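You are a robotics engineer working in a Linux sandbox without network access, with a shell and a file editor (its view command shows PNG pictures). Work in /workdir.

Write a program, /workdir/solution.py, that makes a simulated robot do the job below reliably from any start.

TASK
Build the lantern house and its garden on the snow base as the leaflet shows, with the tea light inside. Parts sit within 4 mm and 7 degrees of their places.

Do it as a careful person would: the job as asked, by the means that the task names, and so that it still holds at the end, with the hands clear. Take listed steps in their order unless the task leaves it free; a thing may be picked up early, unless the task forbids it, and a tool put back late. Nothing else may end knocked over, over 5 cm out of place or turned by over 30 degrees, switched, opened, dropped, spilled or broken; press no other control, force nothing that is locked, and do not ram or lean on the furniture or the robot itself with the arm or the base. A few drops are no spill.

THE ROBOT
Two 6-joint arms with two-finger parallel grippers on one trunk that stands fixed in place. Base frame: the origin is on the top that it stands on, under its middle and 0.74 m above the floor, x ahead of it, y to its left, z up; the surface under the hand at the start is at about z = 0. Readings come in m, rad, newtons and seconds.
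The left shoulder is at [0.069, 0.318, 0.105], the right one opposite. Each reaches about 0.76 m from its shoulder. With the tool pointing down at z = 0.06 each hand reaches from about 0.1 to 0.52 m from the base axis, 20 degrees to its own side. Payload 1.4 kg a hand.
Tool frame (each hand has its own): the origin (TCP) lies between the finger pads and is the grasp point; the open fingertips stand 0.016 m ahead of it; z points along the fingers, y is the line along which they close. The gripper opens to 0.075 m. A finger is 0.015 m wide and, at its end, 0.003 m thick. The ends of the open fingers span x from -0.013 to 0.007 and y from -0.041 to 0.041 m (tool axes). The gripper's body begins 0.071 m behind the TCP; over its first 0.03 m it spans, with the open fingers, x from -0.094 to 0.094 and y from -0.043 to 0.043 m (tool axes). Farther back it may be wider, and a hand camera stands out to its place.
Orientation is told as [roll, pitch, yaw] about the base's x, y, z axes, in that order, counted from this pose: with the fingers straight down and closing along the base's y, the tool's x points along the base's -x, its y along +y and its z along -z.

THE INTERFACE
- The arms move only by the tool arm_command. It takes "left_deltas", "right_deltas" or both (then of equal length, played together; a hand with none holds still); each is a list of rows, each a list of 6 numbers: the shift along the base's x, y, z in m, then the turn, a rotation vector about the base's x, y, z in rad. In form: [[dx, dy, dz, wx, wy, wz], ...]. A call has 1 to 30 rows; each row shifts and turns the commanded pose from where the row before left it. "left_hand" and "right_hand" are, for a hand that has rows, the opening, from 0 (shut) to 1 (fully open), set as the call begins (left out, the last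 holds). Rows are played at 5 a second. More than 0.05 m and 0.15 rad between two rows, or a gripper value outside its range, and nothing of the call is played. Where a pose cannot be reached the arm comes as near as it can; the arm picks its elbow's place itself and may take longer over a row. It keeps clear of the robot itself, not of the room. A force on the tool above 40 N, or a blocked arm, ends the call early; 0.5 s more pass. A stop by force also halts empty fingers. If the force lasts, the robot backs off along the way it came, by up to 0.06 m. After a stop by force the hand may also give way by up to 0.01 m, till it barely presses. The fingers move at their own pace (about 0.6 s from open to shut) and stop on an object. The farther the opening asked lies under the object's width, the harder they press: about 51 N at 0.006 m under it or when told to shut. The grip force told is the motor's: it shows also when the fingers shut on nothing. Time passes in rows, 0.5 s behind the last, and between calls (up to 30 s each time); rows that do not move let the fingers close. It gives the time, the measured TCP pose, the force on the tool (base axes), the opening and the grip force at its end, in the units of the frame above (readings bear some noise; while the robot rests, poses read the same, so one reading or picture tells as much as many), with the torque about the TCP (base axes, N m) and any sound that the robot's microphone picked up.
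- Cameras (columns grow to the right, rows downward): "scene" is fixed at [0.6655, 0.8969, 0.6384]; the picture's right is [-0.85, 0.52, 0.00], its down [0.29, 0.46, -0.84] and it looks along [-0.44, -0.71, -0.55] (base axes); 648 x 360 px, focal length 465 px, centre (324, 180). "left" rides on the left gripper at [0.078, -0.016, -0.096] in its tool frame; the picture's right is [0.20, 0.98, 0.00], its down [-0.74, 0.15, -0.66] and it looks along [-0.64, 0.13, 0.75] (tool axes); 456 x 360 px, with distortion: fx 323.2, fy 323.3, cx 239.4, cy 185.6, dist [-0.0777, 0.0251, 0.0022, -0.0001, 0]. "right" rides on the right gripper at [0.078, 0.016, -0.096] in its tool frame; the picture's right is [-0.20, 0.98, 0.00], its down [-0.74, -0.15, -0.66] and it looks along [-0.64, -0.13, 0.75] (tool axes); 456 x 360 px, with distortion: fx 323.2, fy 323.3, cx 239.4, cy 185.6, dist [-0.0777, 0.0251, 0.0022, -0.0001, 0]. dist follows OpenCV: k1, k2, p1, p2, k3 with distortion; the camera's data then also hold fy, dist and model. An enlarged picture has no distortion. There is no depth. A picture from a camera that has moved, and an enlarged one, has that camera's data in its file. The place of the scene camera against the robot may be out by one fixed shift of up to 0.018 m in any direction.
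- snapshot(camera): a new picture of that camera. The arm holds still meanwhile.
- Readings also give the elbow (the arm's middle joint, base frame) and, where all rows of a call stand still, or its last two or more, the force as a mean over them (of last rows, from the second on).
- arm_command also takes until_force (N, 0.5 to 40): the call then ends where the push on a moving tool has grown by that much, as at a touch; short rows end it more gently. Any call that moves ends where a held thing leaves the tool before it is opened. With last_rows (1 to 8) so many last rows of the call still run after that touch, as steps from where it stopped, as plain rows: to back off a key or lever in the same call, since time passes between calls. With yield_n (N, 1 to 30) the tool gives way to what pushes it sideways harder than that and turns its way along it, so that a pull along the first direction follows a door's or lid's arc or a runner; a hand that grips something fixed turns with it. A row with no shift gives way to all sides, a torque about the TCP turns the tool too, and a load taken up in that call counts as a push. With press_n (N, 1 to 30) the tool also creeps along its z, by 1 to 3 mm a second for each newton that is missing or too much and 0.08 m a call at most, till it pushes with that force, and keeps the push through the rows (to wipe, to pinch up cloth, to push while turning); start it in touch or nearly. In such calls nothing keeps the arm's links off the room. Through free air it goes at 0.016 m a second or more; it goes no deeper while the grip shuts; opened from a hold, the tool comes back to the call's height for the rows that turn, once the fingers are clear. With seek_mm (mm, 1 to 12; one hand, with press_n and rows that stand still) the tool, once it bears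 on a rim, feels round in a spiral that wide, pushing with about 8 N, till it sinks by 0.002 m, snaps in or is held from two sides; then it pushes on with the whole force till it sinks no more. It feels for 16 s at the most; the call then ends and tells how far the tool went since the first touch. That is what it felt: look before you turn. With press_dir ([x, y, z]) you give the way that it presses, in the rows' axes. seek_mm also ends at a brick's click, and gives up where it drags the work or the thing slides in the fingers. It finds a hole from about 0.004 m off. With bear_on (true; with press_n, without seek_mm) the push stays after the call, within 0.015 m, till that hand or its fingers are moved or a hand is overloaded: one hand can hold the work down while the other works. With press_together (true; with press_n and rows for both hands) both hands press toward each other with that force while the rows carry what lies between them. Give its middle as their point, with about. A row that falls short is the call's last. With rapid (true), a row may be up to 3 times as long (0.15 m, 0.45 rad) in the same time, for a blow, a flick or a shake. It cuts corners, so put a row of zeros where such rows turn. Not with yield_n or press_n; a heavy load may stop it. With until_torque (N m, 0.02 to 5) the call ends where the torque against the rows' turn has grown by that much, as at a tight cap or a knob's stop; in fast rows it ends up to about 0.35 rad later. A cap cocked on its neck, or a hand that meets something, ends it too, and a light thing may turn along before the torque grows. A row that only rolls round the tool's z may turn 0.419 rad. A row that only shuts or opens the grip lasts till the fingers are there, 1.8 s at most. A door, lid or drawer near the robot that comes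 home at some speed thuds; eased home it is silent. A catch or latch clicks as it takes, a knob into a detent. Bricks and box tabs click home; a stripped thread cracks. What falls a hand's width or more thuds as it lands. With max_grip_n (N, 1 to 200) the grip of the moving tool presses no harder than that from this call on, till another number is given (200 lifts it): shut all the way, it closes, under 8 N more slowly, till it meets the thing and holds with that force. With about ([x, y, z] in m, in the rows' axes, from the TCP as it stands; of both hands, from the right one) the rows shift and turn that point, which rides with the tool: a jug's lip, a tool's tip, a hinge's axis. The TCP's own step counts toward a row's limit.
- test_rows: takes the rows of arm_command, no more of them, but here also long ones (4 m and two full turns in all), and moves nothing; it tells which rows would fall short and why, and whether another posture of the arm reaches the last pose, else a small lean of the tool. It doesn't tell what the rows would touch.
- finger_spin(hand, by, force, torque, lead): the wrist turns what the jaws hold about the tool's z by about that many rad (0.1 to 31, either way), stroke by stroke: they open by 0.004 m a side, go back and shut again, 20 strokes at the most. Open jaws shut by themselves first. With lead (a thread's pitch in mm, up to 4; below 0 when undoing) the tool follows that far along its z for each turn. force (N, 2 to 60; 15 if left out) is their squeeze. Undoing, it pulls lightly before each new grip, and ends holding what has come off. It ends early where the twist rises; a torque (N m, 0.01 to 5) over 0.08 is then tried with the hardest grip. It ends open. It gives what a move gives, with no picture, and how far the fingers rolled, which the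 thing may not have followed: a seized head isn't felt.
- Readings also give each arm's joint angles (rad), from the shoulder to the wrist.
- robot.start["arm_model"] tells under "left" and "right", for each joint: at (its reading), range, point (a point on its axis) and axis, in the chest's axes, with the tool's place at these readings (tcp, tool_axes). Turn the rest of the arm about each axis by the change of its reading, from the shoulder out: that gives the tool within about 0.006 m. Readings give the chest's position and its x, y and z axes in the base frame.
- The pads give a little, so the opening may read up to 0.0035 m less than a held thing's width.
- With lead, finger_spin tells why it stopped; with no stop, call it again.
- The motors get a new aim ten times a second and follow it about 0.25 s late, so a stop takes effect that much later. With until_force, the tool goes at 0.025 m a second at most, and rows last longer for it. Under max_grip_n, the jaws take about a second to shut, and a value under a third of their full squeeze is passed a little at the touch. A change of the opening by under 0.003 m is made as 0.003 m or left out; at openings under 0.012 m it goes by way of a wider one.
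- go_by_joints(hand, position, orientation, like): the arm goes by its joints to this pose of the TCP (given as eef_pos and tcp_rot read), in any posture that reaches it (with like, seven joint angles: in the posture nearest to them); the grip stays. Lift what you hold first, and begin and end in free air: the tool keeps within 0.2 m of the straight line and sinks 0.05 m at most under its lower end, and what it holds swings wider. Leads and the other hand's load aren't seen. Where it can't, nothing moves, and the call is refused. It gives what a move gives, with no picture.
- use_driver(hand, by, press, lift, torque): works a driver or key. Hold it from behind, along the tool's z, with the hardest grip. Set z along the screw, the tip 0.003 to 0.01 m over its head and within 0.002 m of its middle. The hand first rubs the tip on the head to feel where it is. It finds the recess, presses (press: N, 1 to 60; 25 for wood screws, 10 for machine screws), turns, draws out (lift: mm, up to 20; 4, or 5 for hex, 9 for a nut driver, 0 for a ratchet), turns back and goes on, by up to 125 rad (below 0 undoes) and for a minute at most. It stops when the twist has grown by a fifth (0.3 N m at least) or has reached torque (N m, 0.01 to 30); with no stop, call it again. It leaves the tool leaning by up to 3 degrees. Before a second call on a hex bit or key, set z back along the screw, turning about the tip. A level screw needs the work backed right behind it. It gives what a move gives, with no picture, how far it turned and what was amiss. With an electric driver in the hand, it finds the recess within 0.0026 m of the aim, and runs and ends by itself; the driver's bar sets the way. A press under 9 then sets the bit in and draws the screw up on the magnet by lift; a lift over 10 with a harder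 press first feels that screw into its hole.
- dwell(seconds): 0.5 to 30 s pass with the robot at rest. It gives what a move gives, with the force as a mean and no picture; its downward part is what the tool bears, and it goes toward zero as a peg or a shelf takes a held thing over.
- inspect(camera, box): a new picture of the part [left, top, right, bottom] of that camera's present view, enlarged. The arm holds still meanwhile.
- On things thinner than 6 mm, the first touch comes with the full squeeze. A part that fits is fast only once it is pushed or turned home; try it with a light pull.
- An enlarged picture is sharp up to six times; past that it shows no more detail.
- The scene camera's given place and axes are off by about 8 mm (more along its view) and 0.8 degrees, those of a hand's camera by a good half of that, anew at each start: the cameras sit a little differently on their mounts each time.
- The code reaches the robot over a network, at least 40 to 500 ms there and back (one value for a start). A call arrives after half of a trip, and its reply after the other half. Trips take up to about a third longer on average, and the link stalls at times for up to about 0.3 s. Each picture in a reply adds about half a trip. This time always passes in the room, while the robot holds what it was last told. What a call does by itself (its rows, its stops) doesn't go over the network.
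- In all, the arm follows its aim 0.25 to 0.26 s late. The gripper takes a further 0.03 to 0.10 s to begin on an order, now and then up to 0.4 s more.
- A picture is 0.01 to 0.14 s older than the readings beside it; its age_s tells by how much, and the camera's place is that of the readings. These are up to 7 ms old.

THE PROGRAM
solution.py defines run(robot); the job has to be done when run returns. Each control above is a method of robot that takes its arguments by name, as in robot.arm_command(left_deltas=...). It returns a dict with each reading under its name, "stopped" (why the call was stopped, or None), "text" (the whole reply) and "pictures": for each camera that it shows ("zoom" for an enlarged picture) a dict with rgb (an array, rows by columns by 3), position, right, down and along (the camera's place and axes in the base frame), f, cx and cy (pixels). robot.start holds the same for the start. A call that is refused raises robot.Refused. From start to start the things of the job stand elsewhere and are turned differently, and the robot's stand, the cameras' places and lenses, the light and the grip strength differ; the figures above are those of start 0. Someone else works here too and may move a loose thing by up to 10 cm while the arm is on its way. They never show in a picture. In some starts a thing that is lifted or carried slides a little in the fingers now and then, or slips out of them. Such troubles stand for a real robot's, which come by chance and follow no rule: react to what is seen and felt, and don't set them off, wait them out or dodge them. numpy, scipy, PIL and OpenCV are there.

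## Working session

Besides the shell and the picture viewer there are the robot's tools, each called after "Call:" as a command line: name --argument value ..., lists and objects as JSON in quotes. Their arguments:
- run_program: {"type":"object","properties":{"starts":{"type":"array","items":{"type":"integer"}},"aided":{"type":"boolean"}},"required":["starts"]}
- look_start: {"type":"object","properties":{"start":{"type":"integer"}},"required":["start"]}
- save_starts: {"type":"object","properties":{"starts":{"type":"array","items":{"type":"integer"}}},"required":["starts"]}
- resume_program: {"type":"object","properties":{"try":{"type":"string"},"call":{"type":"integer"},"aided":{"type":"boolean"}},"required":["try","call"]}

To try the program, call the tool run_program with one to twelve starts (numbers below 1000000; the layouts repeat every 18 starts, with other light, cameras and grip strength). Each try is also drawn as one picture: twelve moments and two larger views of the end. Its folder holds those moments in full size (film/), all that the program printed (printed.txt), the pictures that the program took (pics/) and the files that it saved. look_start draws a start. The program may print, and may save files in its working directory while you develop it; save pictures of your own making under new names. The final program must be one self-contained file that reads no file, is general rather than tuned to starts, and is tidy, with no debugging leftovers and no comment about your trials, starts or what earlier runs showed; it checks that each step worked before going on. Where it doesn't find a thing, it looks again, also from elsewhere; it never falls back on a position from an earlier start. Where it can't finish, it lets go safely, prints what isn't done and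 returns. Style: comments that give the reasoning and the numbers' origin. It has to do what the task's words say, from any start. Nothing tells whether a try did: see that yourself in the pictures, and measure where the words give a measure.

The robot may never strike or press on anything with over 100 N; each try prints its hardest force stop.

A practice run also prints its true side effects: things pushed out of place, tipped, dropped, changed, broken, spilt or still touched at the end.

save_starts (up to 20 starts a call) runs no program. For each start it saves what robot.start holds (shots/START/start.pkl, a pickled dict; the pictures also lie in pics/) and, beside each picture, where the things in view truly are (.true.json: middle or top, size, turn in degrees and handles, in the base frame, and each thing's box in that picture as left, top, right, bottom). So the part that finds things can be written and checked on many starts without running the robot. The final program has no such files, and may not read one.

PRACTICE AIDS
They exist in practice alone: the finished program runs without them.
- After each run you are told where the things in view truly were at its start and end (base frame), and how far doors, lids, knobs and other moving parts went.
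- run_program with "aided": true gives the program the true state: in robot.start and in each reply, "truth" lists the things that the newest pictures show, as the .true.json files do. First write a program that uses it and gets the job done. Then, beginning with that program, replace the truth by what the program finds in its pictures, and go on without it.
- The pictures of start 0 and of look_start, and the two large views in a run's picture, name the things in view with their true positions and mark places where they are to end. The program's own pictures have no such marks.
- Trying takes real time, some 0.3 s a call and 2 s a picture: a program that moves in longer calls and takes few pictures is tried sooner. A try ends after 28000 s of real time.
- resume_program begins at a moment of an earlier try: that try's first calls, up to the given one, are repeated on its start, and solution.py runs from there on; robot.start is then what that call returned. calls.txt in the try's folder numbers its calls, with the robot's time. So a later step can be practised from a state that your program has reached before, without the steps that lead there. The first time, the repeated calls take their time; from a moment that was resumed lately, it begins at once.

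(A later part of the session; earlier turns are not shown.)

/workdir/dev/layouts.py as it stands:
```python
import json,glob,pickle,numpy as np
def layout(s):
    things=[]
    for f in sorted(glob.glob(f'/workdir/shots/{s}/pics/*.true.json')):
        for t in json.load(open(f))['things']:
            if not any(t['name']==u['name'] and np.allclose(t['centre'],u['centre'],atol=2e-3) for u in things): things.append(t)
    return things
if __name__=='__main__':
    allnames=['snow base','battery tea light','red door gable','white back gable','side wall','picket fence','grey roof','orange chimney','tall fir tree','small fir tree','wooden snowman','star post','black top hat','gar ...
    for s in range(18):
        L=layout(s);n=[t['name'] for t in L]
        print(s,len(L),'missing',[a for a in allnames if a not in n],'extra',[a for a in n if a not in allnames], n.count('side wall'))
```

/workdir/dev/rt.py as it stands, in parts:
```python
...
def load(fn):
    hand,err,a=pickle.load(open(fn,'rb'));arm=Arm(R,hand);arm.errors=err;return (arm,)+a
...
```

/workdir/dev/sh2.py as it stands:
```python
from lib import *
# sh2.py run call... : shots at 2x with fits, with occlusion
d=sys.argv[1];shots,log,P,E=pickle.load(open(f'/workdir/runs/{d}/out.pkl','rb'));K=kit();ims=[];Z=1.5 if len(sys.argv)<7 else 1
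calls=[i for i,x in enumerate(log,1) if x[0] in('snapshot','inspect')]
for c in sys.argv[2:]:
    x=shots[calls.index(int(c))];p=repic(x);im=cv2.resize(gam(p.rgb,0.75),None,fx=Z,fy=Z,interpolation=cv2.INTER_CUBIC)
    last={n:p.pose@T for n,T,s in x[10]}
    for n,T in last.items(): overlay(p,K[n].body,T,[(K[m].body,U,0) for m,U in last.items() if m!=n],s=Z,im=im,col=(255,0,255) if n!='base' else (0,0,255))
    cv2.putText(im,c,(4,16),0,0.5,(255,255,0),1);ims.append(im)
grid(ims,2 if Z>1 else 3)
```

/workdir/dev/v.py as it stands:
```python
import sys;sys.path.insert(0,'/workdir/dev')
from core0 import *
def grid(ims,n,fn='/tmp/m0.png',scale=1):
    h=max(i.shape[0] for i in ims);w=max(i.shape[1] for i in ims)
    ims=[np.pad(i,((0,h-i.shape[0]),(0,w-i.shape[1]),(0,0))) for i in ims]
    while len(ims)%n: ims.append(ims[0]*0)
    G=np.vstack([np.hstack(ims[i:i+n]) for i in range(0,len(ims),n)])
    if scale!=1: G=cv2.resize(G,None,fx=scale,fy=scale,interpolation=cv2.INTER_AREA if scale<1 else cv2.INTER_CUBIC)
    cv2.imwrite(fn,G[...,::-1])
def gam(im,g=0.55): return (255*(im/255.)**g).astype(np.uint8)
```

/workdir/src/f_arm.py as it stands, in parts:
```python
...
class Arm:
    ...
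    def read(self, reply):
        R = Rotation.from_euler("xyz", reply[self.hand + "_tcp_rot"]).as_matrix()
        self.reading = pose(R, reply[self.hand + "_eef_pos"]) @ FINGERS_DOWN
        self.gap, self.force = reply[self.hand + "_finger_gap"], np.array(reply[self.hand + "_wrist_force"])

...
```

```bash
cd /workdir; grep -n "" runs/048_start112/log.txt | sed -n '/red gable/,$p' | cut -c1-170 | head -330
```

```text
141:# mark red gable 185 165 393
142:  plan left 2.4 0 -20 
143:   track l rack  0.88 423 [-0.2  2.9 -1.9] [0.1 0.2 0.2]
144:   track l red gable  0.9 184 [ 0.8 -0.5 -0.6] [0.1 0.  0.1]
145:  plan left 2.4 0 -20 
146:   track l rack  0.81 406 [-0.2 -2.   0.6] [ 0.1 -0.1 -0.2]
147:  grip [-0.1 -0.1  0.8  0.  -0.1  0.1] gap 4.2 5.0
148:   track l base  0.89 357 [-1.8 -2.7 -1.9] [-0.1  0.3 -0.4]
149:  watch 13 0.93 1.0 0.38 [-0.43 -0.83 -0.35] 0.25
150:   track l base  0.9 360 [0.2 0.  0. ] [-0.   0.1 -0. ]
151:   track r base  0.84 414 [0.6 5.5 5.1] [1.  0.1 0.1]
152:   track r red gable  0.8 219 [ 1.   0.  -0.5] [-0.1  0.3 -0.1]
153:   track l red gable  0.41 75 [-0.5  0.1  0.6] [-0.2 -0.1 -0.1]
154:   fused [-0.1  0.6  0.3  0.1  0.2 -0.1] [ 0.7  0.3 -0.4 -0.1  0.2 -0.1] 0.5
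155:   = foot [-1.9 -7.7 20.9] true-est [-0.  0. -1.] tilt 0 0.2
156:# mark over red gable 201 175 393
157:   track l base  0.89 365 [0.4 0.8 0.4] [0.  0.  0.1]
158:   track r base  0.82 370 [-0.1  0.4  0.4] [0.1 0.  0. ]
159:   track r red gable  0.77 212 [0.2 0.7 0.2] [-0.1  0.4 -0.2]
160:   track l red gable  0.38 70 [ 0.1 -0.1  0.6] [-0.1 -0.1 -0. ]
161:   fused [ 0.1  0.6  0.3 -0.   0.3 -0.1] [ 0.2  0.1 -0.1 -0.1  0.1 -0.1] 0.3
162:   = foot [-0.5 -3.7  3.7] true-est [ 0. -0. -0.] tilt 0 0.6
163:   dab [-0.1  0.3  0.1] [-0.6 -1.6 -0.2] [-1.   0.5  1.7]
164:   dab [-0.   0.6 -0.2] [ 0.2  0.5 -5.3] [-0.4  0.6 -0.3]
165:     on [ 0.4  0.4 -9.8] [-0.6  0.9 -0.1]
166:     on [ 0.7  0.2 -9.7] [-0.8  1.2 -1.7]
167:   track l base  0.84 383 [-0.3 -0.1 -0.1] [-0.  -0.  -0.1]
168:   track r base  0.86 381 [-0.2  0.1  0.4] [0.1 0.  0.1]
169:   track r red gable  0.87 144 [ 0.8  0.8 -0.4] [-0.   0.2 -0.1]
170:   track l red gable  0.79 92 [-0.4  0.1  0.4] [-5.4 -0.3 -1.6]
171:   fused [-0.7  3.9 -2.9  1.7  2.5 -1.5] [-6.7 -2.   3.  -1.5  2.2 -2. ] 5.2
172:   = foot [ -2.6   8.1 -12. ] true-est [ 2. -4.  3.] tilt 1 3.3
173:   home False [-2.6  8.1 -2.5] [-0.8  1.2 -1.7]
174:   dab [-1.4  1.2 -1.9] [-1.7  1.9 -3. ] [-2.   0.4 -2. ]
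175:   track l base  0.82 334 [0.3 0.1 0.3] [-0.2  0.  -0. ]
176:   track r base  0.8 367 [-0.2  0.1  0.3] [0. 0. 0.]
177:   track r red gable  0.84 232 [-6.2 -1.8  2.8] [-1.4  3.  -2.3]
178:   track l red gable  0.67 131 [-1.4 -1.2  1.8] [-1.2 -0.3 -1.3]
179:   fused [-0.4  2.2  0.4  0.4  2.5 -1.7] [-5.6 -1.9  3.3 -1.6  1.2 -2.2] 4.4
180:   = foot [-0.8 -2.6  3. ] true-est [ 1. -5.  4.] tilt 3 1.0
181:   dab [ 1.1 -0.6 -1.4] [ 0.3 -0.4 -3.3] [0.3 0.3 0.6]
182:     on [ 1.  -0.7 -3.4] [-0.4  1.7  2.8]
183:   dab [ 0.2  2.2 -2. ] [ 1.   1.2 -3.4] [-0.1  0.8 -0.3]
184:     on [ 2.3  1.1 -3.7] [ 1.  -0.7  3.9]
185:   dab [-0.7  3.  -2.4] [-0.8  3.4 -3.9] [-0.3 -0.4  0.1]
186:     on [ 0.4  3.9 -3.9] [-0.3  1.2  1.9]
187:   track l base  0.78 317 [ 0.  -0.1 -0. ] [-0. -0. -0.]
188:   track r base  0.81 388 [-0.2  0.2  0.4] [0. 0. 0.]
189:   track r red gable  0.82 225 [-5.9 -0.8  3.7] [-1.2  2.6 -3.1]
190:   track l red gable  0.63 125 [-1.3 -1.6  2.2] [-1.4 -0.1 -0.6]
191:   fused [-0.4  3.1  1.6  0.5  2.5 -1.8] [-5.7 -1.9  3.4 -1.6  1.2 -2.4] 4.7
192:   = foot [-1.8  0.6  4.6] true-est [ 1. -4.  4.] tilt 3 0.5
193:   dab [ 1.8  0.  -2.2] [ 1.4 -0.4 -3.7] [ 0.1  1.4 -0.4]
194:     on [ 1.9 -0.6 -3.9] [-1.1  1.2  2.9]
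195:   dab [-3.1  0.3 -2.4] [-4.1 -0.2 -3.7] [ 0.1 -1.2  2.5]
196:     on [-3.5 -0.5 -3.9] [-0.5  0.9  2.2]
197:   dab [-0.3  2.3 -2.5] [ 0.2  2.1 -3.7] [-0.9  0.4  0.1]
198:   track l base  0.8 325 [-0.3 -0.2  0. ] [-0.  0. -0.]
199:   track r base  0.82 374 [0.  0.1 0.2] [ 0. -0.  0.]
200:   track r red gable  0.84 231 [-6.4 -0.9  4.4] [-1.6  2.7 -3.4]
201:   track l red gable  0.38 70 [-0.2 -0.1 -0.1] [ 1.5 -0.1  0.6]
202:   fused [-2.7  0.4  2.  -0.6  2.4 -2. ] [-3.7 -1.4  2.4 -0.9  0.3 -1.5] 3.0
203:   = foot [-0.5 -3.4  5.4] true-est [ 1. -4.  3.] tilt 3 2.5
204:   dab [-2.8  5.3 -3.2] [-3.4  5.1 -2.6] [-0.9  1.5  1.1]
205:   dab [-0.4  5.6 -3. ] [-0.8  5.  -3.8] [-0.1 -0.3  2.1]
206:   dab [-0.9  6.9 -3.1] [-0.5  5.5 -4. ] [-0.9  1.  -0.9]
207:   track l base  0.84 332 [-0.1 -0.3 -0.2] [ 0.  -0.1  0.1]
208:   track r base  0.83 401 [0.1 0.1 0.1] [ 0. -0. -0.]
209:   track r red gable  0.75 207 [-3.6 -1.   2.2] [-0.7  0.9 -1.9]
210:   track l red gable  0.31 57 [ 0.5 -0.2  0.5] [ 0.   0.2 -0. ]
211:   fused [-1.4 -0.3  0.9 -0.3  0.8 -1. ] [-2.1 -0.8  1.3 -0.4  0.  -0.8] 1.6
212:   = foot [-0.3  2.9  5.7] true-est [ 1. -3.  2.] tilt 1 1.1
213:   dab [-2.4  3.2 -3. ] [-1.8  4.7 -7.3] [ 0.8 -1.3  0.6]
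214:     on [ -1.4   4.3 -11.2] [-0.5  1.3 -0.1]
215:     on [ -1.6   5.1 -11.1] [0.1 0.3 0.8]
216:   track l base  0.92 386 [ 0.4  0.3 -0. ] [ 0.1  0.1 -0.2]
217:   track r base  0.86 386 [-0.1 -0.1  0.1] [0. 0. 0.]
218:   track r red gable  0.83 151 [-2.  -0.3  1.5] [-0.4  0.3 -1.1]
219:   track l red gable  0.41 49 [ 0.2 -0.1  0.4] [-0.9  0.1 -0.4]
220:   fused [-0.2  0.6  0.   0.2  0.9 -0.7] [-3.  -1.   1.8 -0.6  0.2 -1.1] 1.8
221:   = foot [ -1.5   4.9 -11. ] true-est [ 1. -4.  2.] tilt 1 1.0
222:   home False [-1.5  4.9 -1.5] [0.1 0.3 0.8]
223:   dab [-1.3 -0.2 -2.4] [-0.9  0.3 -2.6] [-0.8  0.5  0.7]
224:the red gable does not go into its place; trying again
225:   track l base  0.85 314 [-0.8 -0.3 -1.3] [-0.2  0.3 -0.2]
226:  watch 13 0.93 0.98 0.32 [-0.57 -0.81 -0.16] 0.06
227:   track l base  0.86 315 [ 0.2 -0.1  0. ] [-0.   0.1 -0.1]
228:   track r base  0.89 397 [-0.9  4.9  5.6] [1.2 0.1 0.3]
229:   track r red gable  0.84 229 [-3.3 -0.8  2.1] [-0.5  0.5 -1.7]
230:   track l red gable  0.28 53 [ 0.3 -0.2  0.6] [-0.3  0.1 -0.3]
231:   fused [-1.7  0.1  1.4 -0.2  0.6 -0.9] [-1.6 -0.9  0.8 -0.3 -0.  -0.8] 1.5
232:   = foot [ -2.  -12.1  17.9] true-est [ 2. -3.  1.] tilt 0 0.7
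233:# mark over red gable 273 192 393
234:   track l base  0.85 318 [0.2 0.2 0.2] [0. 0. 0.]
235:   track r base  0.87 369 [-0.   0.4  0.3] [ 0.1  0.  -0. ]
236:   track r red gable  0.76 209 [-1.7 -0.7  1.2] [-0.4  0.3 -1. ]
237:   track l red gable  0.32 60 [0.3 0.  0.3] [-1.4  0.1 -0.5]
238:   fused [-0.8 -0.2  0.7 -0.2  0.3 -0.5] [-0.9 -0.5  0.5 -0.2 -0.  -0.5] 0.8
239:   = foot [ 2.2 -3.4  4.8] true-est [ 1. -3.  0.] tilt 1 1.0
240:   dab [ 0.1 -0.  -0. ] [-0.1 -1.6 -1.1] [0.2 0.6 1.1]
241:   dab [-0.8  1.4 -1. ] [-0.4  1.3 -1.3] [-1.2 -0.3  0. ]
242:   dab [-1.5  2.2 -1. ] [-1.7  2.7 -6.1] [-0.6 -0.7 -0.4]
243:     on [ -1.3   3.3 -10.7] [ 1.  -0.7 -0.2]
244:     on [ -1.5   2.8 -10.3] [ 0.1  1.1 -0.7]
245:   track l base  0.9 384 [-0.4  0.   0.1] [ 0.   0.  -0.1]
246:   track r base  0.92 378 [-0.2  0.3  0.3] [0.1 0.  0. ]
247:   track r red gable  0.9 146 [0.1 0.4 0.2] [-0.  -0.  -0.4]
248:   track l red gable  0.78 80 [-1.6 -1.2  2. ] [-4.5 -0.4 -2.2]
249:   fused [-1.   4.8  0.1  1.6  2.6 -1.6] [-3.7 -1.6  1.3 -1.2  0.7 -2.4] 4.5
250:   = foot [ -3.    6.4 -10.9] true-est [ 3. -5.  2.] tilt 1 2.0
251:   home False [-3.   6.4 -1.4] [ 0.1  1.1 -0.7]
252:   track l base  0.79 303 [ 0.1  0.2 -0.2] [ 0.1 -0.   0.1]
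253:   track r base  0.85 378 [-0.   0.2  0.1] [ 0.  0. -0.]
254:   track r red gable  0.84 231 [-4.6 -1.6  2.2] [-1.   1.5 -2.8]
255:   track l red gable  0.32 59 [-0.1 -0.4  0.5] [1.  0.  0.5]
256:   fused [-2.3 -0.4  1.  -0.4  1.5 -1.5] [-2.3 -1.3  1.1 -0.6  0.1 -1.3] 2.3
257:   = foot [-0.2 -2.6  6.5] true-est [ 2. -3.  2.] tilt 2 1.6
258:   dab [-0.4  0.2 -0.9] [-1.   1.7 -1.7] [ 0.7 -0.3  1.8]
259:   dab [ 0.5 -0.  -0.9] [ 0.2 -1.8 -1.7] [-0.6  0.8 -0.1]
260:   dab [-2.5  1.6 -1.1] [-2.   2.1 -1.7] [-0.8  0.9 -0.5]
261:   track l base  0.85 324 [0.5 0.1 0.3] [ 0. -0.  0.]
262:   track r base  0.86 379 [-0.3  0.   0.3] [ 0.  0. -0.]
263:   track r red gable  0.83 227 [-2.6 -0.9  1.2] [-0.5  0.6 -2. ]
264:   track l red gable  0.3 56 [ 0.4 -0.   0.3] [-0.4  0.1  0. ]
265:   fused [-1.3 -0.2  0.6 -0.1  0.7 -1.1] [-1.3 -0.7  0.7 -0.4 -0.1 -0.9] 1.5
266:   = foot [-2.  -2.7  5.6] true-est [ 1. -3.  2.] tilt 1 1.1
267:   dab [-2.5  4.1 -1.6] [-2.4  4.  -6.6] [-0.6 -0.3  0.3]
268:     on [ -2.1   4.3 -10.8] [-0.7  1.1  0.3]
269:     on [ -1.3   3.4 -10.7] [0.2 0.3 0.4]
270:   track l base  0.91 381 [-0.5 -0.4 -0.3] [-0.  -0.  -0.2]
271:   track r base  0.95 387 [-0.   0.2 -0. ] [0. 0. 0.]
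272:   track r red gable  0.87 146 [-0.2  0.3  0.3] [-0.3  0.3 -0.8]
273:   track l red gable  0.44 54 [0.5 0.1 0.2] [-1.3  0.1 -0.3]
274:   fused [-0.2  0.7 -0.2  0.2  0.9 -0.6] [-2.  -1.   0.8 -0.6  0.4 -1. ] 1.6
275:   = foot [ -2.3   4.9 -10.3] true-est [ 2. -4.  2.] tilt 1 0.7
276:   home False [-2.3  4.9 -0.8] [0.2 0.3 0.4]
277:   dab [ 0.8  0.2 -1.2] [ 0.9  0.5 -1.9] [0.1 0.4 0.5]
278:   dab [-1.6  0.  -1.3] [-1.4 -0.3 -1.8] [-0.3  0.1  0.8]
279:   track l base  0.82 312 [0.7 0.2 0.1] [0.  0.  0.2]
280:   track r base  0.86 362 [0.1 0.2 0. ] [ 0.  -0.  -0.1]
281:   track r red gable  0.85 233 [-3.8 -2.   1.4] [-0.6  1.  -1.7]
282:   track l red gable  0.33 60 [ 0.2 -0.1  0.3] [-0.1  0.  -0.3]
283:   fused [-1.9 -0.9  0.4 -0.2  1.  -0.9] [-1.9 -1.1  1.  -0.4  0.  -0.8] 1.6
284:   = foot [ 0.  -4.6  4.7] true-est [ 1. -3.  2.] tilt 1 1.1
285:   dab [-0.6  3.3 -1.6] [-0.3  3.4 -2.3] [-0.1  0.   0.4]
286:   dab [-0.8  4.9 -1.6] [-1.9  3.1 -6.3] [-0.6  2.3 -2.3]
287:     on [ -1.9   3.4 -11. ] [-0.2  0.1 -1.1]
288:     on [ -2.    4.3 -10.9] [-0.2 -0.9  1.3]
289:   track l base  0.91 377 [ 0.   0.5 -0.2] [-0.1  0.  -0.1]
290:   track r base  0.91 372 [-0.2  0.   0. ] [0. 0. 0.]
291:   track r red gable  0.9 146 [-0.3  0.5  0.5] [-0.   0.1 -0.7]
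292:   track l red gable  0.41 49 [0.3 0.1 0.1] [-1.3  0.  -0.5]
293:   fused [-0.3  1.1 -0.1  0.4  0.9 -0.6] [-2.  -1.   0.8 -0.5  0.2 -1. ] 1.7
294:   = foot [ -2.5   4.9 -10.6] true-est [ 3. -4.  2.] tilt 1 0.8
295:   home False [-2.5  4.9 -1.1] [-0.2 -0.9  1.3]
296:   dab [-1.6 -0.2 -1.1] [-1.7  1.8 -1.6] [-0.4 -0.6  1.7]
297:   track l base  0.83 313 [-0.2 -0.3  0.3] [-0. -0. -0.]
298:   track r base  0.88 368 [-0.  0.  0.] [ 0. -0. -0.]
299:   track r red gable  0.84 231 [-3.2 -1.4  1.3] [-0.4  0.7 -1.6]
300:   track l red gable  0.33 60 [ 0.3 -0.1  0.3] [-0.   0.1 -0.2]
301:   fused [-1.6 -0.5  0.5 -0.1  0.7 -0.9] [-1.6 -0.9  0.8 -0.3 -0.  -0.7] 1.4
302:   = foot [ 0.2 -4.1  4.4] true-est [ 2. -3.  1.] tilt 1 0.9
303:   dab [-3.9  4.9 -1.7] [-2.2  3.7 -6.2] [-0.3 -1.2 -1. ]
304:     on [ -1.9   3.8 -10.9] [-0.7 -0.7 -1. ]
305:     on [ -1.9   3.7 -10.9] [-1.5  0.9  1.2]
306:   track l base  0.92 376 [-0.3 -0.1 -0.3] [ 0.1  0.  -0.1]
307:   track r base  0.9 371 [-0.2  0.1 -0. ] [0. 0. 0.]
308:   track r red gable  0.88 146 [-0.5  0.1  0.5] [-0.1  0.2 -0.6]
309:   track l red gable  0.29 36 [ 0.1  0.2 -0.3] [-0.8 -0.  -0.2]
310:   fused [-0.2  0.3  0.3  0.   0.2 -0.3] [-0.3 -0.2  0.1 -0.1 -0.  -0.3] 0.4
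311:   = foot [-1.6  3.1 -9.7] true-est [ 2. -3.  1.] tilt 1 1.0
312:   home True [-1.6  3.1 -0.2] [-1.5  0.9  1.2]
313:   track l base  0.84 495 [1.4 0.1 0.2] [-0.1 -0.1  0.3]
314:   track r base  0.93 581 [ 0.4  0.2 -0.1] [-0.  -0.1 -0.1]
315:   track r red gable  0.97 175 [ 1.7  1.  -0.6] [-0.2  0.5 -0.2]
316:   track l red gable  0.67 120 [ 0.3 -0.2 -0.4] [ 0.  -0.2 -0. ]
317:   fused [-0.   0.4  0.5  0.   0.3 -0.2] [ 1.3  0.8 -0.7 -0.2  0.4  0. ] 0.8
318:   = foot [-0.2  0.3 -9.4] true-est [ 0. -0. -0.] tilt 0 0.4
319:   sits True [-0.1  0.3  0.1  0.   0.1 -0.2]
320:  TRUE [ 0.  0. -0.] foot 0.011 tilt 0 yaw 0 base [0.305, -0.064] -88.0
321:# mark white gable 336 209 393
322:  plan left 3.0 1 -25 
323:   track l rack  0.92 231 [1.4 1.7 0.4] [-0.1 -0.1  0.4]
324:   track l white gable  0.96 158 [-0.7 -0.1  0.6] [ 0.  -0.   0.2]
325:  plan left 3.0 1 -25 
326:   track l rack  0.79 228 [-1.4  0.7 -0.6] [-0.3  0.3 -0.4]
327:  grip [ 0.5 -0.8  0.5  0.3 -0.2  0.2] gap 4.2 5.0
328:   track l base  0.81 312 [-0.7 -0.  -3.5] [-0.1  0.1 -0.1]
329:  watch 86 0.67 0.82 0.33 [-0.57 -0.62 -0.54] 0.36
330:   track l base  0.83 323 [-0.1 -0.1 -0.1] [-0.  0. -0.]
331:   track r base  0.82 501 [ 1.3 -1.4  3.1] [0.  0.2 0.1]
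332:   track r white gable  0.92 187 [ 0.4 -3.  -1.4] [ 0.1 -0.5  0.2]
333:   track l white gable  0.7 88 [ 0.  -0.1  0.7] [ 0.1 -0.1 -0.5]
334:   fused [ 0.5 -2.3 -0.8  0.  -0.2 -0.1] [ 0.4 -0.3  0.   0.2 -0.7 -0.2] 1.9
335:   = foot [ 4.1  7.  23.2] true-est [ 1. -0.  0.] tilt 0 0.7
336:# mark over white gable 351 215 393
337:   track l base  0.88 362 [-0.4 -0.4  0.4] [-0.1  0.1 -0.1]
338:   track r base  0.85 502 [ 0.  -0.3  1. ] [-0.  -0.1  0.1]
339:   track r white gable  0.85 150 [ 1.1 -0.2 -0.8] [ 0.6 -0.7  0. ]
340:   track l white gable  0.77 71 [ 0.1 -0.   0.3] [-0.1  0.2  0.1]
341:   fused [ 0.3 -0.6  0.1  0.2 -0.2  0.1] [ 0.7  0.2 -0.6  0.2 -0.4  0. ] 0.9
342:   = foot [-0.6  1.1  4. ] true-est [ 0.  0. -1.] tilt 0 0.1
343:   dab [-0.1  0.   0. ] [-0.7  0.6 -6.1] [ 0.1 -0.5 -0.1]
344:     on [-0.5  0.8 -9.6] [-0.7 -0.2  0.3]
345:     on [-0.3  0.9 -9.4] [ 2.1 -0.7  1.8]
346:   track l base  0.84 333 [-0.3 -0.3  0.1] [-0.  -0.1  0.1]
347:   track r base  0.83 441 [0.5 0.3 0. ] [-0.  -0.1  0.1]
348:   track r white gable  0.66 71 [ 0.4 -0.2 -0.3] [ 0.4 -0.4 -0.1]
349:   track l white gable  0.88 44 [ 0.  -0.   0.1] [0. 0. 0.]
350:   fused [ 0.1 -0.3 -0.   0.3 -0.1  0. ] [ 0.3  0.1 -0.2  0.1 -0.3 -0. ] 0.5
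351:   = foot [-0.   0.3 -9.1] true-est [0. 0. 0.] tilt 1 0.8
352:   home True [-0.   0.3  0.4] [ 2.1 -0.7  1.8]
353:   track l base  0.88 538 [1.5 1.2 0.4] [0.  0.2 0. ]
354:   track r base  0.84 603 [ 0.1 -0.1  0.3] [-0. -0. -0.]
355:   track r white gable  0.83 114 [ 0.5  0.1 -0.1] [ 0.1 -0.2 -0.1]
356:   track l white gable  0.87 106 [ 0.1  0.2 -0.2] [-0.  -0.   0.2]
357:   fused [ 0.1 -0.1  0.2  0.1  0.1 -0.1] [ 0.2 -0.  -0.  -0.  -0.3 -0.2] 0.5
358:   = foot [-0.1  0.3 -9.5] true-est [ 0. -0. -0.] tilt 0 0.3
359:   sits True [-0.1  0.3 -0.   0.   0.   0.1]
360:  TRUE [-0.  0. -0.] foot 0.011 tilt 0 yaw 0 base [0.305, -0.064] -88.0
361:# mark roof 365 222 393
362:  plan right 2.7 0 -25 
363:   track r roof  0.81 263 [-0.7 -0.  -0.4] [-0.1  0.   0. ]
364:  plan right 2.7 0 -25 
365:   track r roof  0.93 218 [ 1.2 -1.7 -0.6] [-0.   0.1 -0.4]
366:  grip [-0.6  0.8 -0.  -0.   0.1 -0.1] gap 17.5 18.0
367:   track r base  0.44 24 [-0.2  1.  -0.2] [0.  0.  0.1]
368:   track r base  0.88 257 [0.9 2.4 0.1] [0.4 0.1 0.1]
369:  watch 143 0.07 0.75 0.35 [-0.11  0.87 -0.47] 0.49
370:   track r base  0.45 30 [-0.7 -2.3 -0.1] [-0.   0.1  0.1]
371:   track l base  0.88 375 [-2.5 -2.4  1.1] [-0.2  0.1 -0.4]
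372:   track l roof  0.75 114 [-2.7  2.3  2.5] [-0.2 -0.3  0.3]
373:   track r roof  0.81 161 [ 0.8 -0.1  0. ] [ 0.1 -0.1 -0.1]
374:   fused [-1.8  0.2  1.6 -0.  -0.1  0.1] [-0.4  2.3  1.2 -0.1 -0.1  0.2] 1.3
375:   = foot [-5.6  1.1 21.5] true-est [1. 2. 1.] tilt 0 0.4
376:# mark over roof 383 229 394
377:   track r base  0.83 44 [-0.9 -2.6 -0.8] [-0.   0.1  0.3]
378:   track l base  0.9 340 [0.5 0.1 0.1] [-0.1  0.   0.1]
379:   track l roof  0.87 136 [-1.9  0.2  1.6] [0.4 0.  0.4]
380:   track r roof  0.82 164 [-0.2 -0.1  0.6] [-0.   0.1  0. ]
381:   fused [-2.   0.2  2.   0.3  0.   0.3] [-0.3 -0.1  0.1  0.1 -0.1  0.2] 1.5
382:   = foot [0.1 1.8 5.8] true-est [ 0. -0. -0.] tilt 0 0.5
383:   dab [-0.1  0.  -0. ] [ 0.7  0.1 -4.6] [ 0.5 -0.9 -0.7]
384:     on [ 0.3  0.  -5.9] [-0.1  0.8  2.7]
385:   track r base  0.88 53 [ 1.3 -0.6 -1.5] [-0.2  0.  -0.2]
386:   track l base  0.88 292 [0.2 0.1 0. ] [-0.1 -0.1  0.1]
387:   track l roof  0.88 142 [-0.2 -0.7  0.1] [0.  0.  0.1]
388:   track r roof  0.81 161 [-0.4  0.1  0.8] [0.1 0.  0. ]
389:   fused [-0.8 -0.1  0.9  0.1  0.   0.1] [-0.  -0.6 -0.2  0.  -0.   0.1] 0.8
390:   = foot [ 0.1  0.2 -5.6] true-est [ 1. -0. -1.] tilt 1 0.9
391:   home True [0.1 0.2 1.4] [-0.1  0.8  2.7]
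392:   track r base  0.91 50 [0.3 0.8 0.3] [-0.  -0.   0.1]
393:   track l base  0.87 153 [0.3 0.2 0.1] [-0.1 -0.   0. ]
394:   track l roof  0.95 173 [-0.  -0.3  0.1] [ 0.  -0.2  0.1]
395:   track r roof  0.95 220 [0.  0.4 0. ] [-0.1 -0.1 -0.2]
396:   fused [-0.2 -0.1  0.4  0.1 -0.   0.1] [ 0.1 -0.6 -0.2  0.  -0.1  0.2] 0.4
397:   = foot [-0.1  0.3 -6.6] true-est [ 0. -1.  0.] tilt 0 0.2
398:   sits True [ 0.2 -0.4  0.4  0.1  0.1 -0.1]
399:   track l base  0.92 143 [-1.5 -0.   2. ] [-0.1 -0.  -0.4]
400:   track l roof  0.94 205 [-0.1 -0.7 -0.2] [-0.5 -0.3  0.1]
401:   track r base  0.69 31 [-2.8  0.4  1.2] [0.  0.1 0.1]
402:   track r base  0.86 63 [-1.4  2.1  0.9] [ 0.1 -0.1 -0. ]
403:   track r roof  0.92 296 [ 1.3  0.  -0.8] [ 0.  -0.1 -0.1]
404:   examined roof 2 [ 0.1 -0.1  0.3 -0.1 -0.1 -0.1]
405:  TRUE [1. 0. 0.] foot 0.073 tilt 0 yaw 90 base [0.305, -0.064] -88.0
406:# mark chimney 406 236 394
407:  plan right 1.5 0 35 
408:   track r chimney WIDE 0.84 82 [ 0.2 -0.8 -0.9] [-0.6 -0.8 -8.8]
409:  plan right 1.5 0 35 
410:   track r chimney WIDE 0.7 43 [ 0.9  0.5 -0.5] [-0.4  0.6 13. ]
411:  grip [ 0.2 -0.1 -0.5 -0.2 -0.1  0.1] gap 19.4 20.8
412:  ! 416 stopped in row 7 (right hand): the held thing left the tool; the commanded pose is now the measured one []
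413:the right arm stopped: stopped in row 7 (right hand): the held thing left the tool; the commanded pose is now the measured one; trying again
414:   track r chimney  0.0 0 [-0.6 -0.7 -0.1] [ 0. -0.  0.]
415:find chimney 0.1 0.32 0.31 (array([ 0.404, -0.445,  0.004]), 83)
416:there is no hold on the chimney; trying again
417:   track r chimney  0.84 92 [ 1.9  1.7 -0.9] [ 0.   0.  -0.5]
418:there is no hold on the chimney; trying again
419:   track r chimney  0.8 89 [-0.2 -1.3 -1.1] [ 0.   0.  -0.4]
420:there is no hold on the chimney; trying again
421:   track r chimney  0.83 90 [ 0.7  1.  -0.7] [-0.   0.  -0.3]
422:there is no hold on the chimney; trying again
423:   track r chimney  0.8 86 [ 1.1 -0.6 -0.1] [-0.  -0.  -0.3]
424:there is no hold on the chimney; trying again
425:   track r chimney  0.88 100 [ 0.5 -0.3 -1.1] [0.  0.  0.1]
426:there is no hold on the chimney; trying again
427:   track r chimney  0.78 88 [ 0.7  1.6 -0.3] [0.  0.  0.1]
428:there is no hold on the chimney; trying again
429:   track r chimney  0.82 90 [ 0.3 -2.2  0. ] [ 0.   0.  -0.1]
430:there is no hold on the chimney; trying again
431:   track r chimney  0.81 87 [0.1 0.5 0.5] [-0.  -0.  -0.4]
432:there is no hold on the chimney; trying again
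433:   track r chimney  0.8 86 [-1.9 -0.9 -0.6] [-0.  -0.  -0.1]
434:there is no hold on the chimney; trying again
435:   track r chimney  0.87 94 [0.6 0.2 0.4] [-0.1 -0.1  0.1]
436:there is no hold on the chimney; trying again
437:   track r chimney  0.88 94 [-0.4 -0.1 -0.4] [-0.  -0.  -0.3]
438:there is no hold on the chimney; trying again
439:   track r chimney  0.87 93 [1.1 1.5 0.1] [-0.  -0.  -0.1]
440:there is no hold on the chimney; trying again
441:TROUBLE the chimney does not get into its place
442:cpu 283 calls 447 pics 156 MB 395
```

```bash
cd /workdir/dev; OMP_NUM_THREADS=1 python - <<'E'
from lib import *
shots,log,P,E=pickle.load(open('/workdir/runs/048_start112/out.pkl','rb'))
print([(i,x[0],x[1].get('camera')) for i,x in enumerate(log,1) if x[0] in('snapshot','inspect') and 195<i<230])
E
OMP_NUM_THREADS=1 python sh2.py 048_start112 204 210 211 215 2>&1 | tail -3
```

```text
[(197, 'snapshot', 'left'), (200, 'snapshot', 'left'), (201, 'inspect', 'right'), (207, 'snapshot', 'left'), (208, 'inspect', 'right'), (213, 'snapshot', 'left'), (214, 'inspect', 'right'), (220, 'snapshot', 'left'), (221, 'inspect', 'right')]
    x=shots[calls.index(int(c))];p=repic(x);im=cv2.resize(gam(p.rgb,0.75),None,fx=Z,fy=Z,interpolation=cv2.INTER_CUBIC)
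            ~~~~~~~~~~~^^^^^^^^
ValueError: 204 is not in list
```

```bash
cd /workdir/dev; OMP_NUM_THREADS=1 python sh2.py 048_start112 207 208 213 214 2>&1 | tail -3
```

```text
(no output)
```

View /tmp/m0.png

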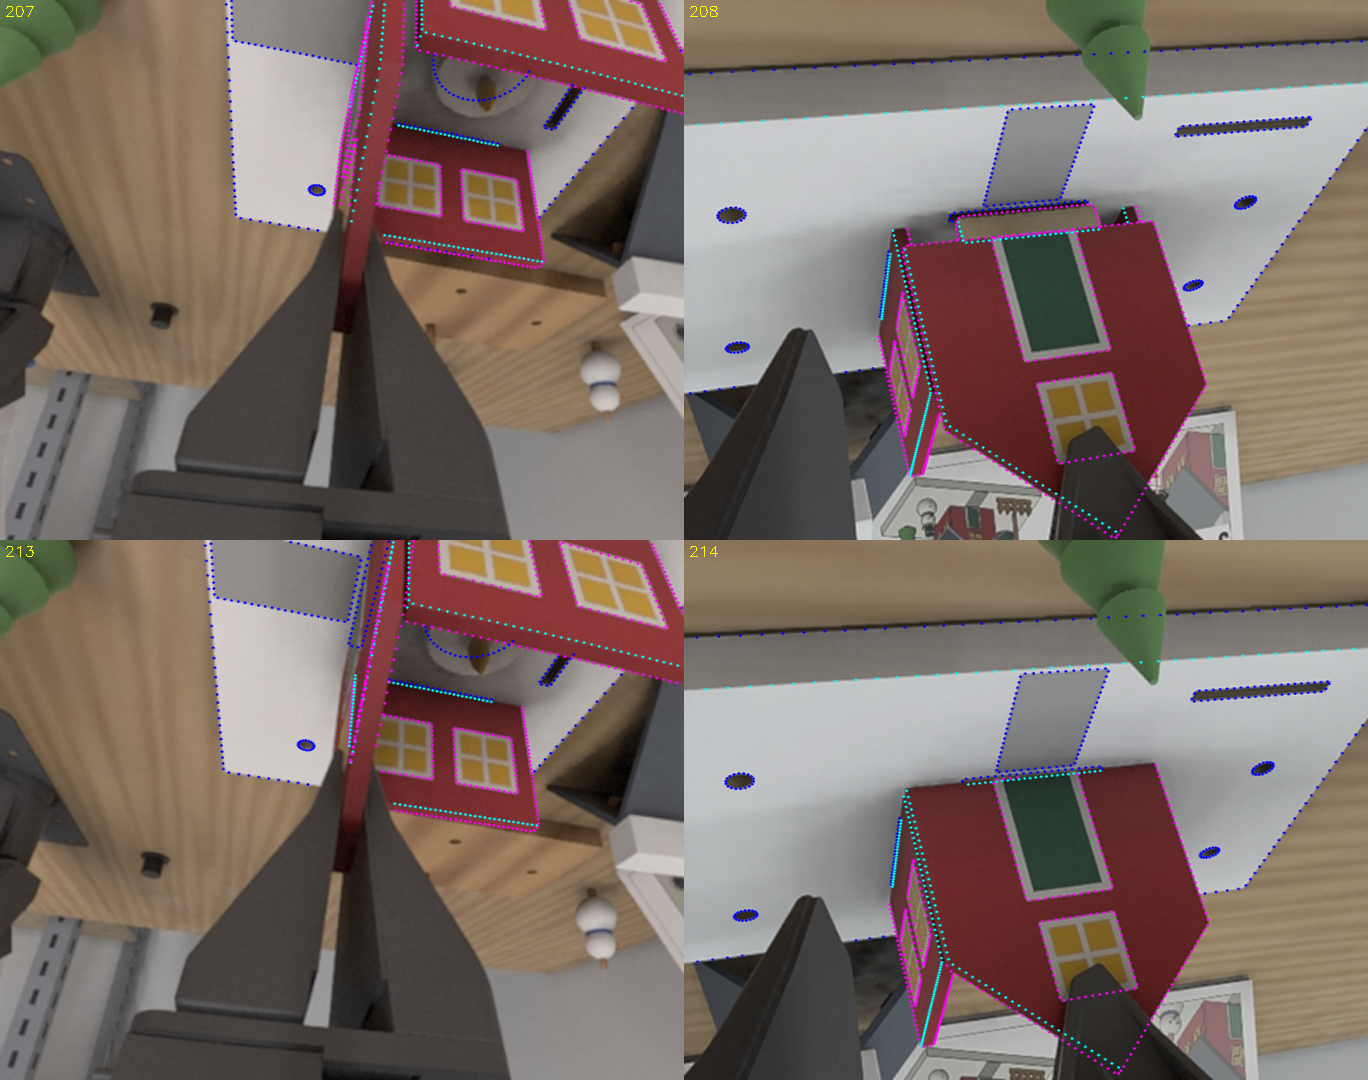

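```bash
cd /workdir; python - <<'E'
import re,glob,numpy as np
rows=[]
for f in sorted(glob.glob('runs/03[6-9]_*/log.txt')+glob.glob('runs/04[08]_*/log.txt')):
    L=open(f).read().splitlines()
    for i,l in enumerate(L):
        if l.startswith('   fused') and i>1:
            m=re.match(r'   track (\w) (.*?) (WIDE)? ([\d.]+) (\d+) \[(.*?)\] \[(.*?)\]',L[i-1])
            if not m: continue
            nxt=L[i+2] if i+2<len(L) else ''
            if nxt.startswith('   sits'): continue
            d=np.array((m[6]+' '+m[7]).split(),float);rows.append((m[2],float(m[4]),d,float(l.split()[-1]),f.split('/')[1],i,L[i+1]))
for name in ['left wall','right wall','red gable','white gable','fence','star','roof','tall tree','small tree','snowman','chimney','hat','tea light']:
    R=[r for r in rows if r[0]==name and r[1]>0.4];D=np.abs(np.array([r[2] for r in R]))
    print(name,len(R),'of',len([r for r in rows if r[0]==name]),'p50',np.percentile(D,50,0).round(1),'p95',np.percentile(D,95,0).round(1),'max',D.max(0),'maha95',np.percentile([r[3] for r in R],95).round(1))
print()
for r in rows:
    if r[1]>0.4 and r[0] in('left wall','right wall','red gable','white gable','fence','star') and (max(abs(r[2][3]),abs(r[2][5]))>1.3 or r[3]>3): print(r[4],r[5],r[0],r[1],r[2],r[3],r[6])
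E
```

```text
left wall 37 of 37 p50 [0.4 0.1 0.4 0.1 0.1 0.1] p95 [1.5 0.3 0.8 0.3 0.4 0.3] max [1.8 0.5 0.8 0.4 0.5 0.5] maha95 1.3
right wall 39 of 39 p50 [0.2 0.1 0.4 0.1 0.1 0.1] p95 [1.5 0.4 1.  0.3 0.4 0.4] max [2.  0.7 2.7 0.4 0.9 0.6] maha95 1.2
red gable 35 of 53 p50 [0.3 0.1 0.4 0.1 0.1 0.1] p95 [1.6 1.2 1.9 2.3 0.3 1.4] max [2.  1.6 2.2 5.4 0.4 2.2] maha95 4.6
white gable 39 of 39 p50 [0.3 0.1 0.2 0.1 0.1 0.1] p95 [1.6 0.2 0.7 0.3 0.3 0.4] max [3.4 0.3 1.4 0.4 0.5 0.5] maha95 1.9
fence 41 of 41 p50 [0.2 0.1 0.3 0.3 0.2 0.1] p95 [1.1 0.4 1.  0.9 0.3 0.4] max [1.4 0.4 2.2 1.3 0.5 0.5] maha95 1.7
star 33 of 38 p50 [0.2 0.1 0.3 0.1 0.1 0. ] p95 [1.2 0.3 1.3 0.3 0.6 0.1] max [6.8 0.3 4.3 0.6 1.3 0.1] maha95 2.9
roof 41 of 41 p50 [0.1 0.1 0.2 0.1 0.1 0. ] p95 [1.3 0.3 1.1 0.3 0.3 0.3] max [1.6 0.9 2.4 0.8 1.4 0.8] maha95 1.5
tall tree 22 of 26 p50 [0.2 0.1 0.2 0.2 0.2 0. ] p95 [1.4 0.3 0.8 0.6 0.4 0.1] max [2.4 0.4 0.9 2.  0.5 0.3] maha95 0.9
small tree 13 of 13 p50 [0.2 0.  0.6 0.1 0.1 0. ] p95 [1.4 0.1 1.9 0.1 0.4 0. ] max [1.6 0.2 2.2 0.2 0.4 0. ] maha95 1.0
snowman 29 of 33 p50 [0.3 0.1 0.4 0.2 0.2 0. ] p95 [1.2 0.4 1.1 0.5 0.8 1.1] max [1.6 0.5 1.2 1.  2.4 2.2] maha95 1.2
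chimney 25 of 25 p50 [0.3 0.1 0.7 0.2 0.6 0. ] p95 [1.5 0.4 1.7 1.4 3.3 0.7] max [4.  0.5 3.8 1.6 3.4 0.8] maha95 1.7
hat 32 of 32 p50 [0.2 0.  0.2 0.  0.1 0. ] p95 [0.6 0.1 0.4 0.1 0.9 0. ] max [0.8 0.2 0.4 0.2 1.6 0. ] maha95 0.9
tea light 35 of 35 p50 [0.3 0.1 0.5 0.1 0.2 0. ] p95 [1.3 0.4 1.4 0.5 0.7 0. ] max [3.4 0.6 6.2 1.3 0.8 0.7] maha95 1.1

040_start95 195 white gable 0.57 [ 3.4 -0.2  0.8 -0.2  0.5  0.2] 3.3    = foot [2.1 3.4 3.4] true-est [-4. -1. -0.] tilt 0 0.6
040_start99 440 star 0.84 [ 0.9 -0.1  0.8  0.2  0.1 -0.1] 3.6    = foot [ 3.4  3.4 23.6] true-est [-0.  1. -1.] tilt 3 1.3
048_start111 470 star 0.83 [ 0.6  0.1 -0.3 -0.1  0.4  0. ] 3.8    = foot [ 2.9 -2.6 22.7] true-est [-0.  0. -1.] tilt 3 1.7
048_start112 170 red gable 0.79 [-0.4  0.1  0.4 -5.4 -0.3 -1.6] 5.2    = foot [ -2.6   8.1 -12. ] true-est [ 2. -4.  3.] tilt 1 3.3
048_start112 178 red gable 0.67 [-1.4 -1.2  1.8 -1.2 -0.3 -1.3] 4.4    = foot [-0.8 -2.6  3. ] true-est [ 1. -5.  4.] tilt 3 1.0
048_start112 190 red gable 0.63 [-1.3 -1.6  2.2 -1.4 -0.1 -0.6] 4.7    = foot [-1.8  0.6  4.6] true-est [ 1. -4.  4.] tilt 3 0.5
048_start112 248 red gable 0.78 [-1.6 -1.2  2.  -4.5 -0.4 -2.2] 4.5    = foot [ -3.    6.4 -10.9] true-est [ 3. -5.  2.] tilt 1 2.0
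```

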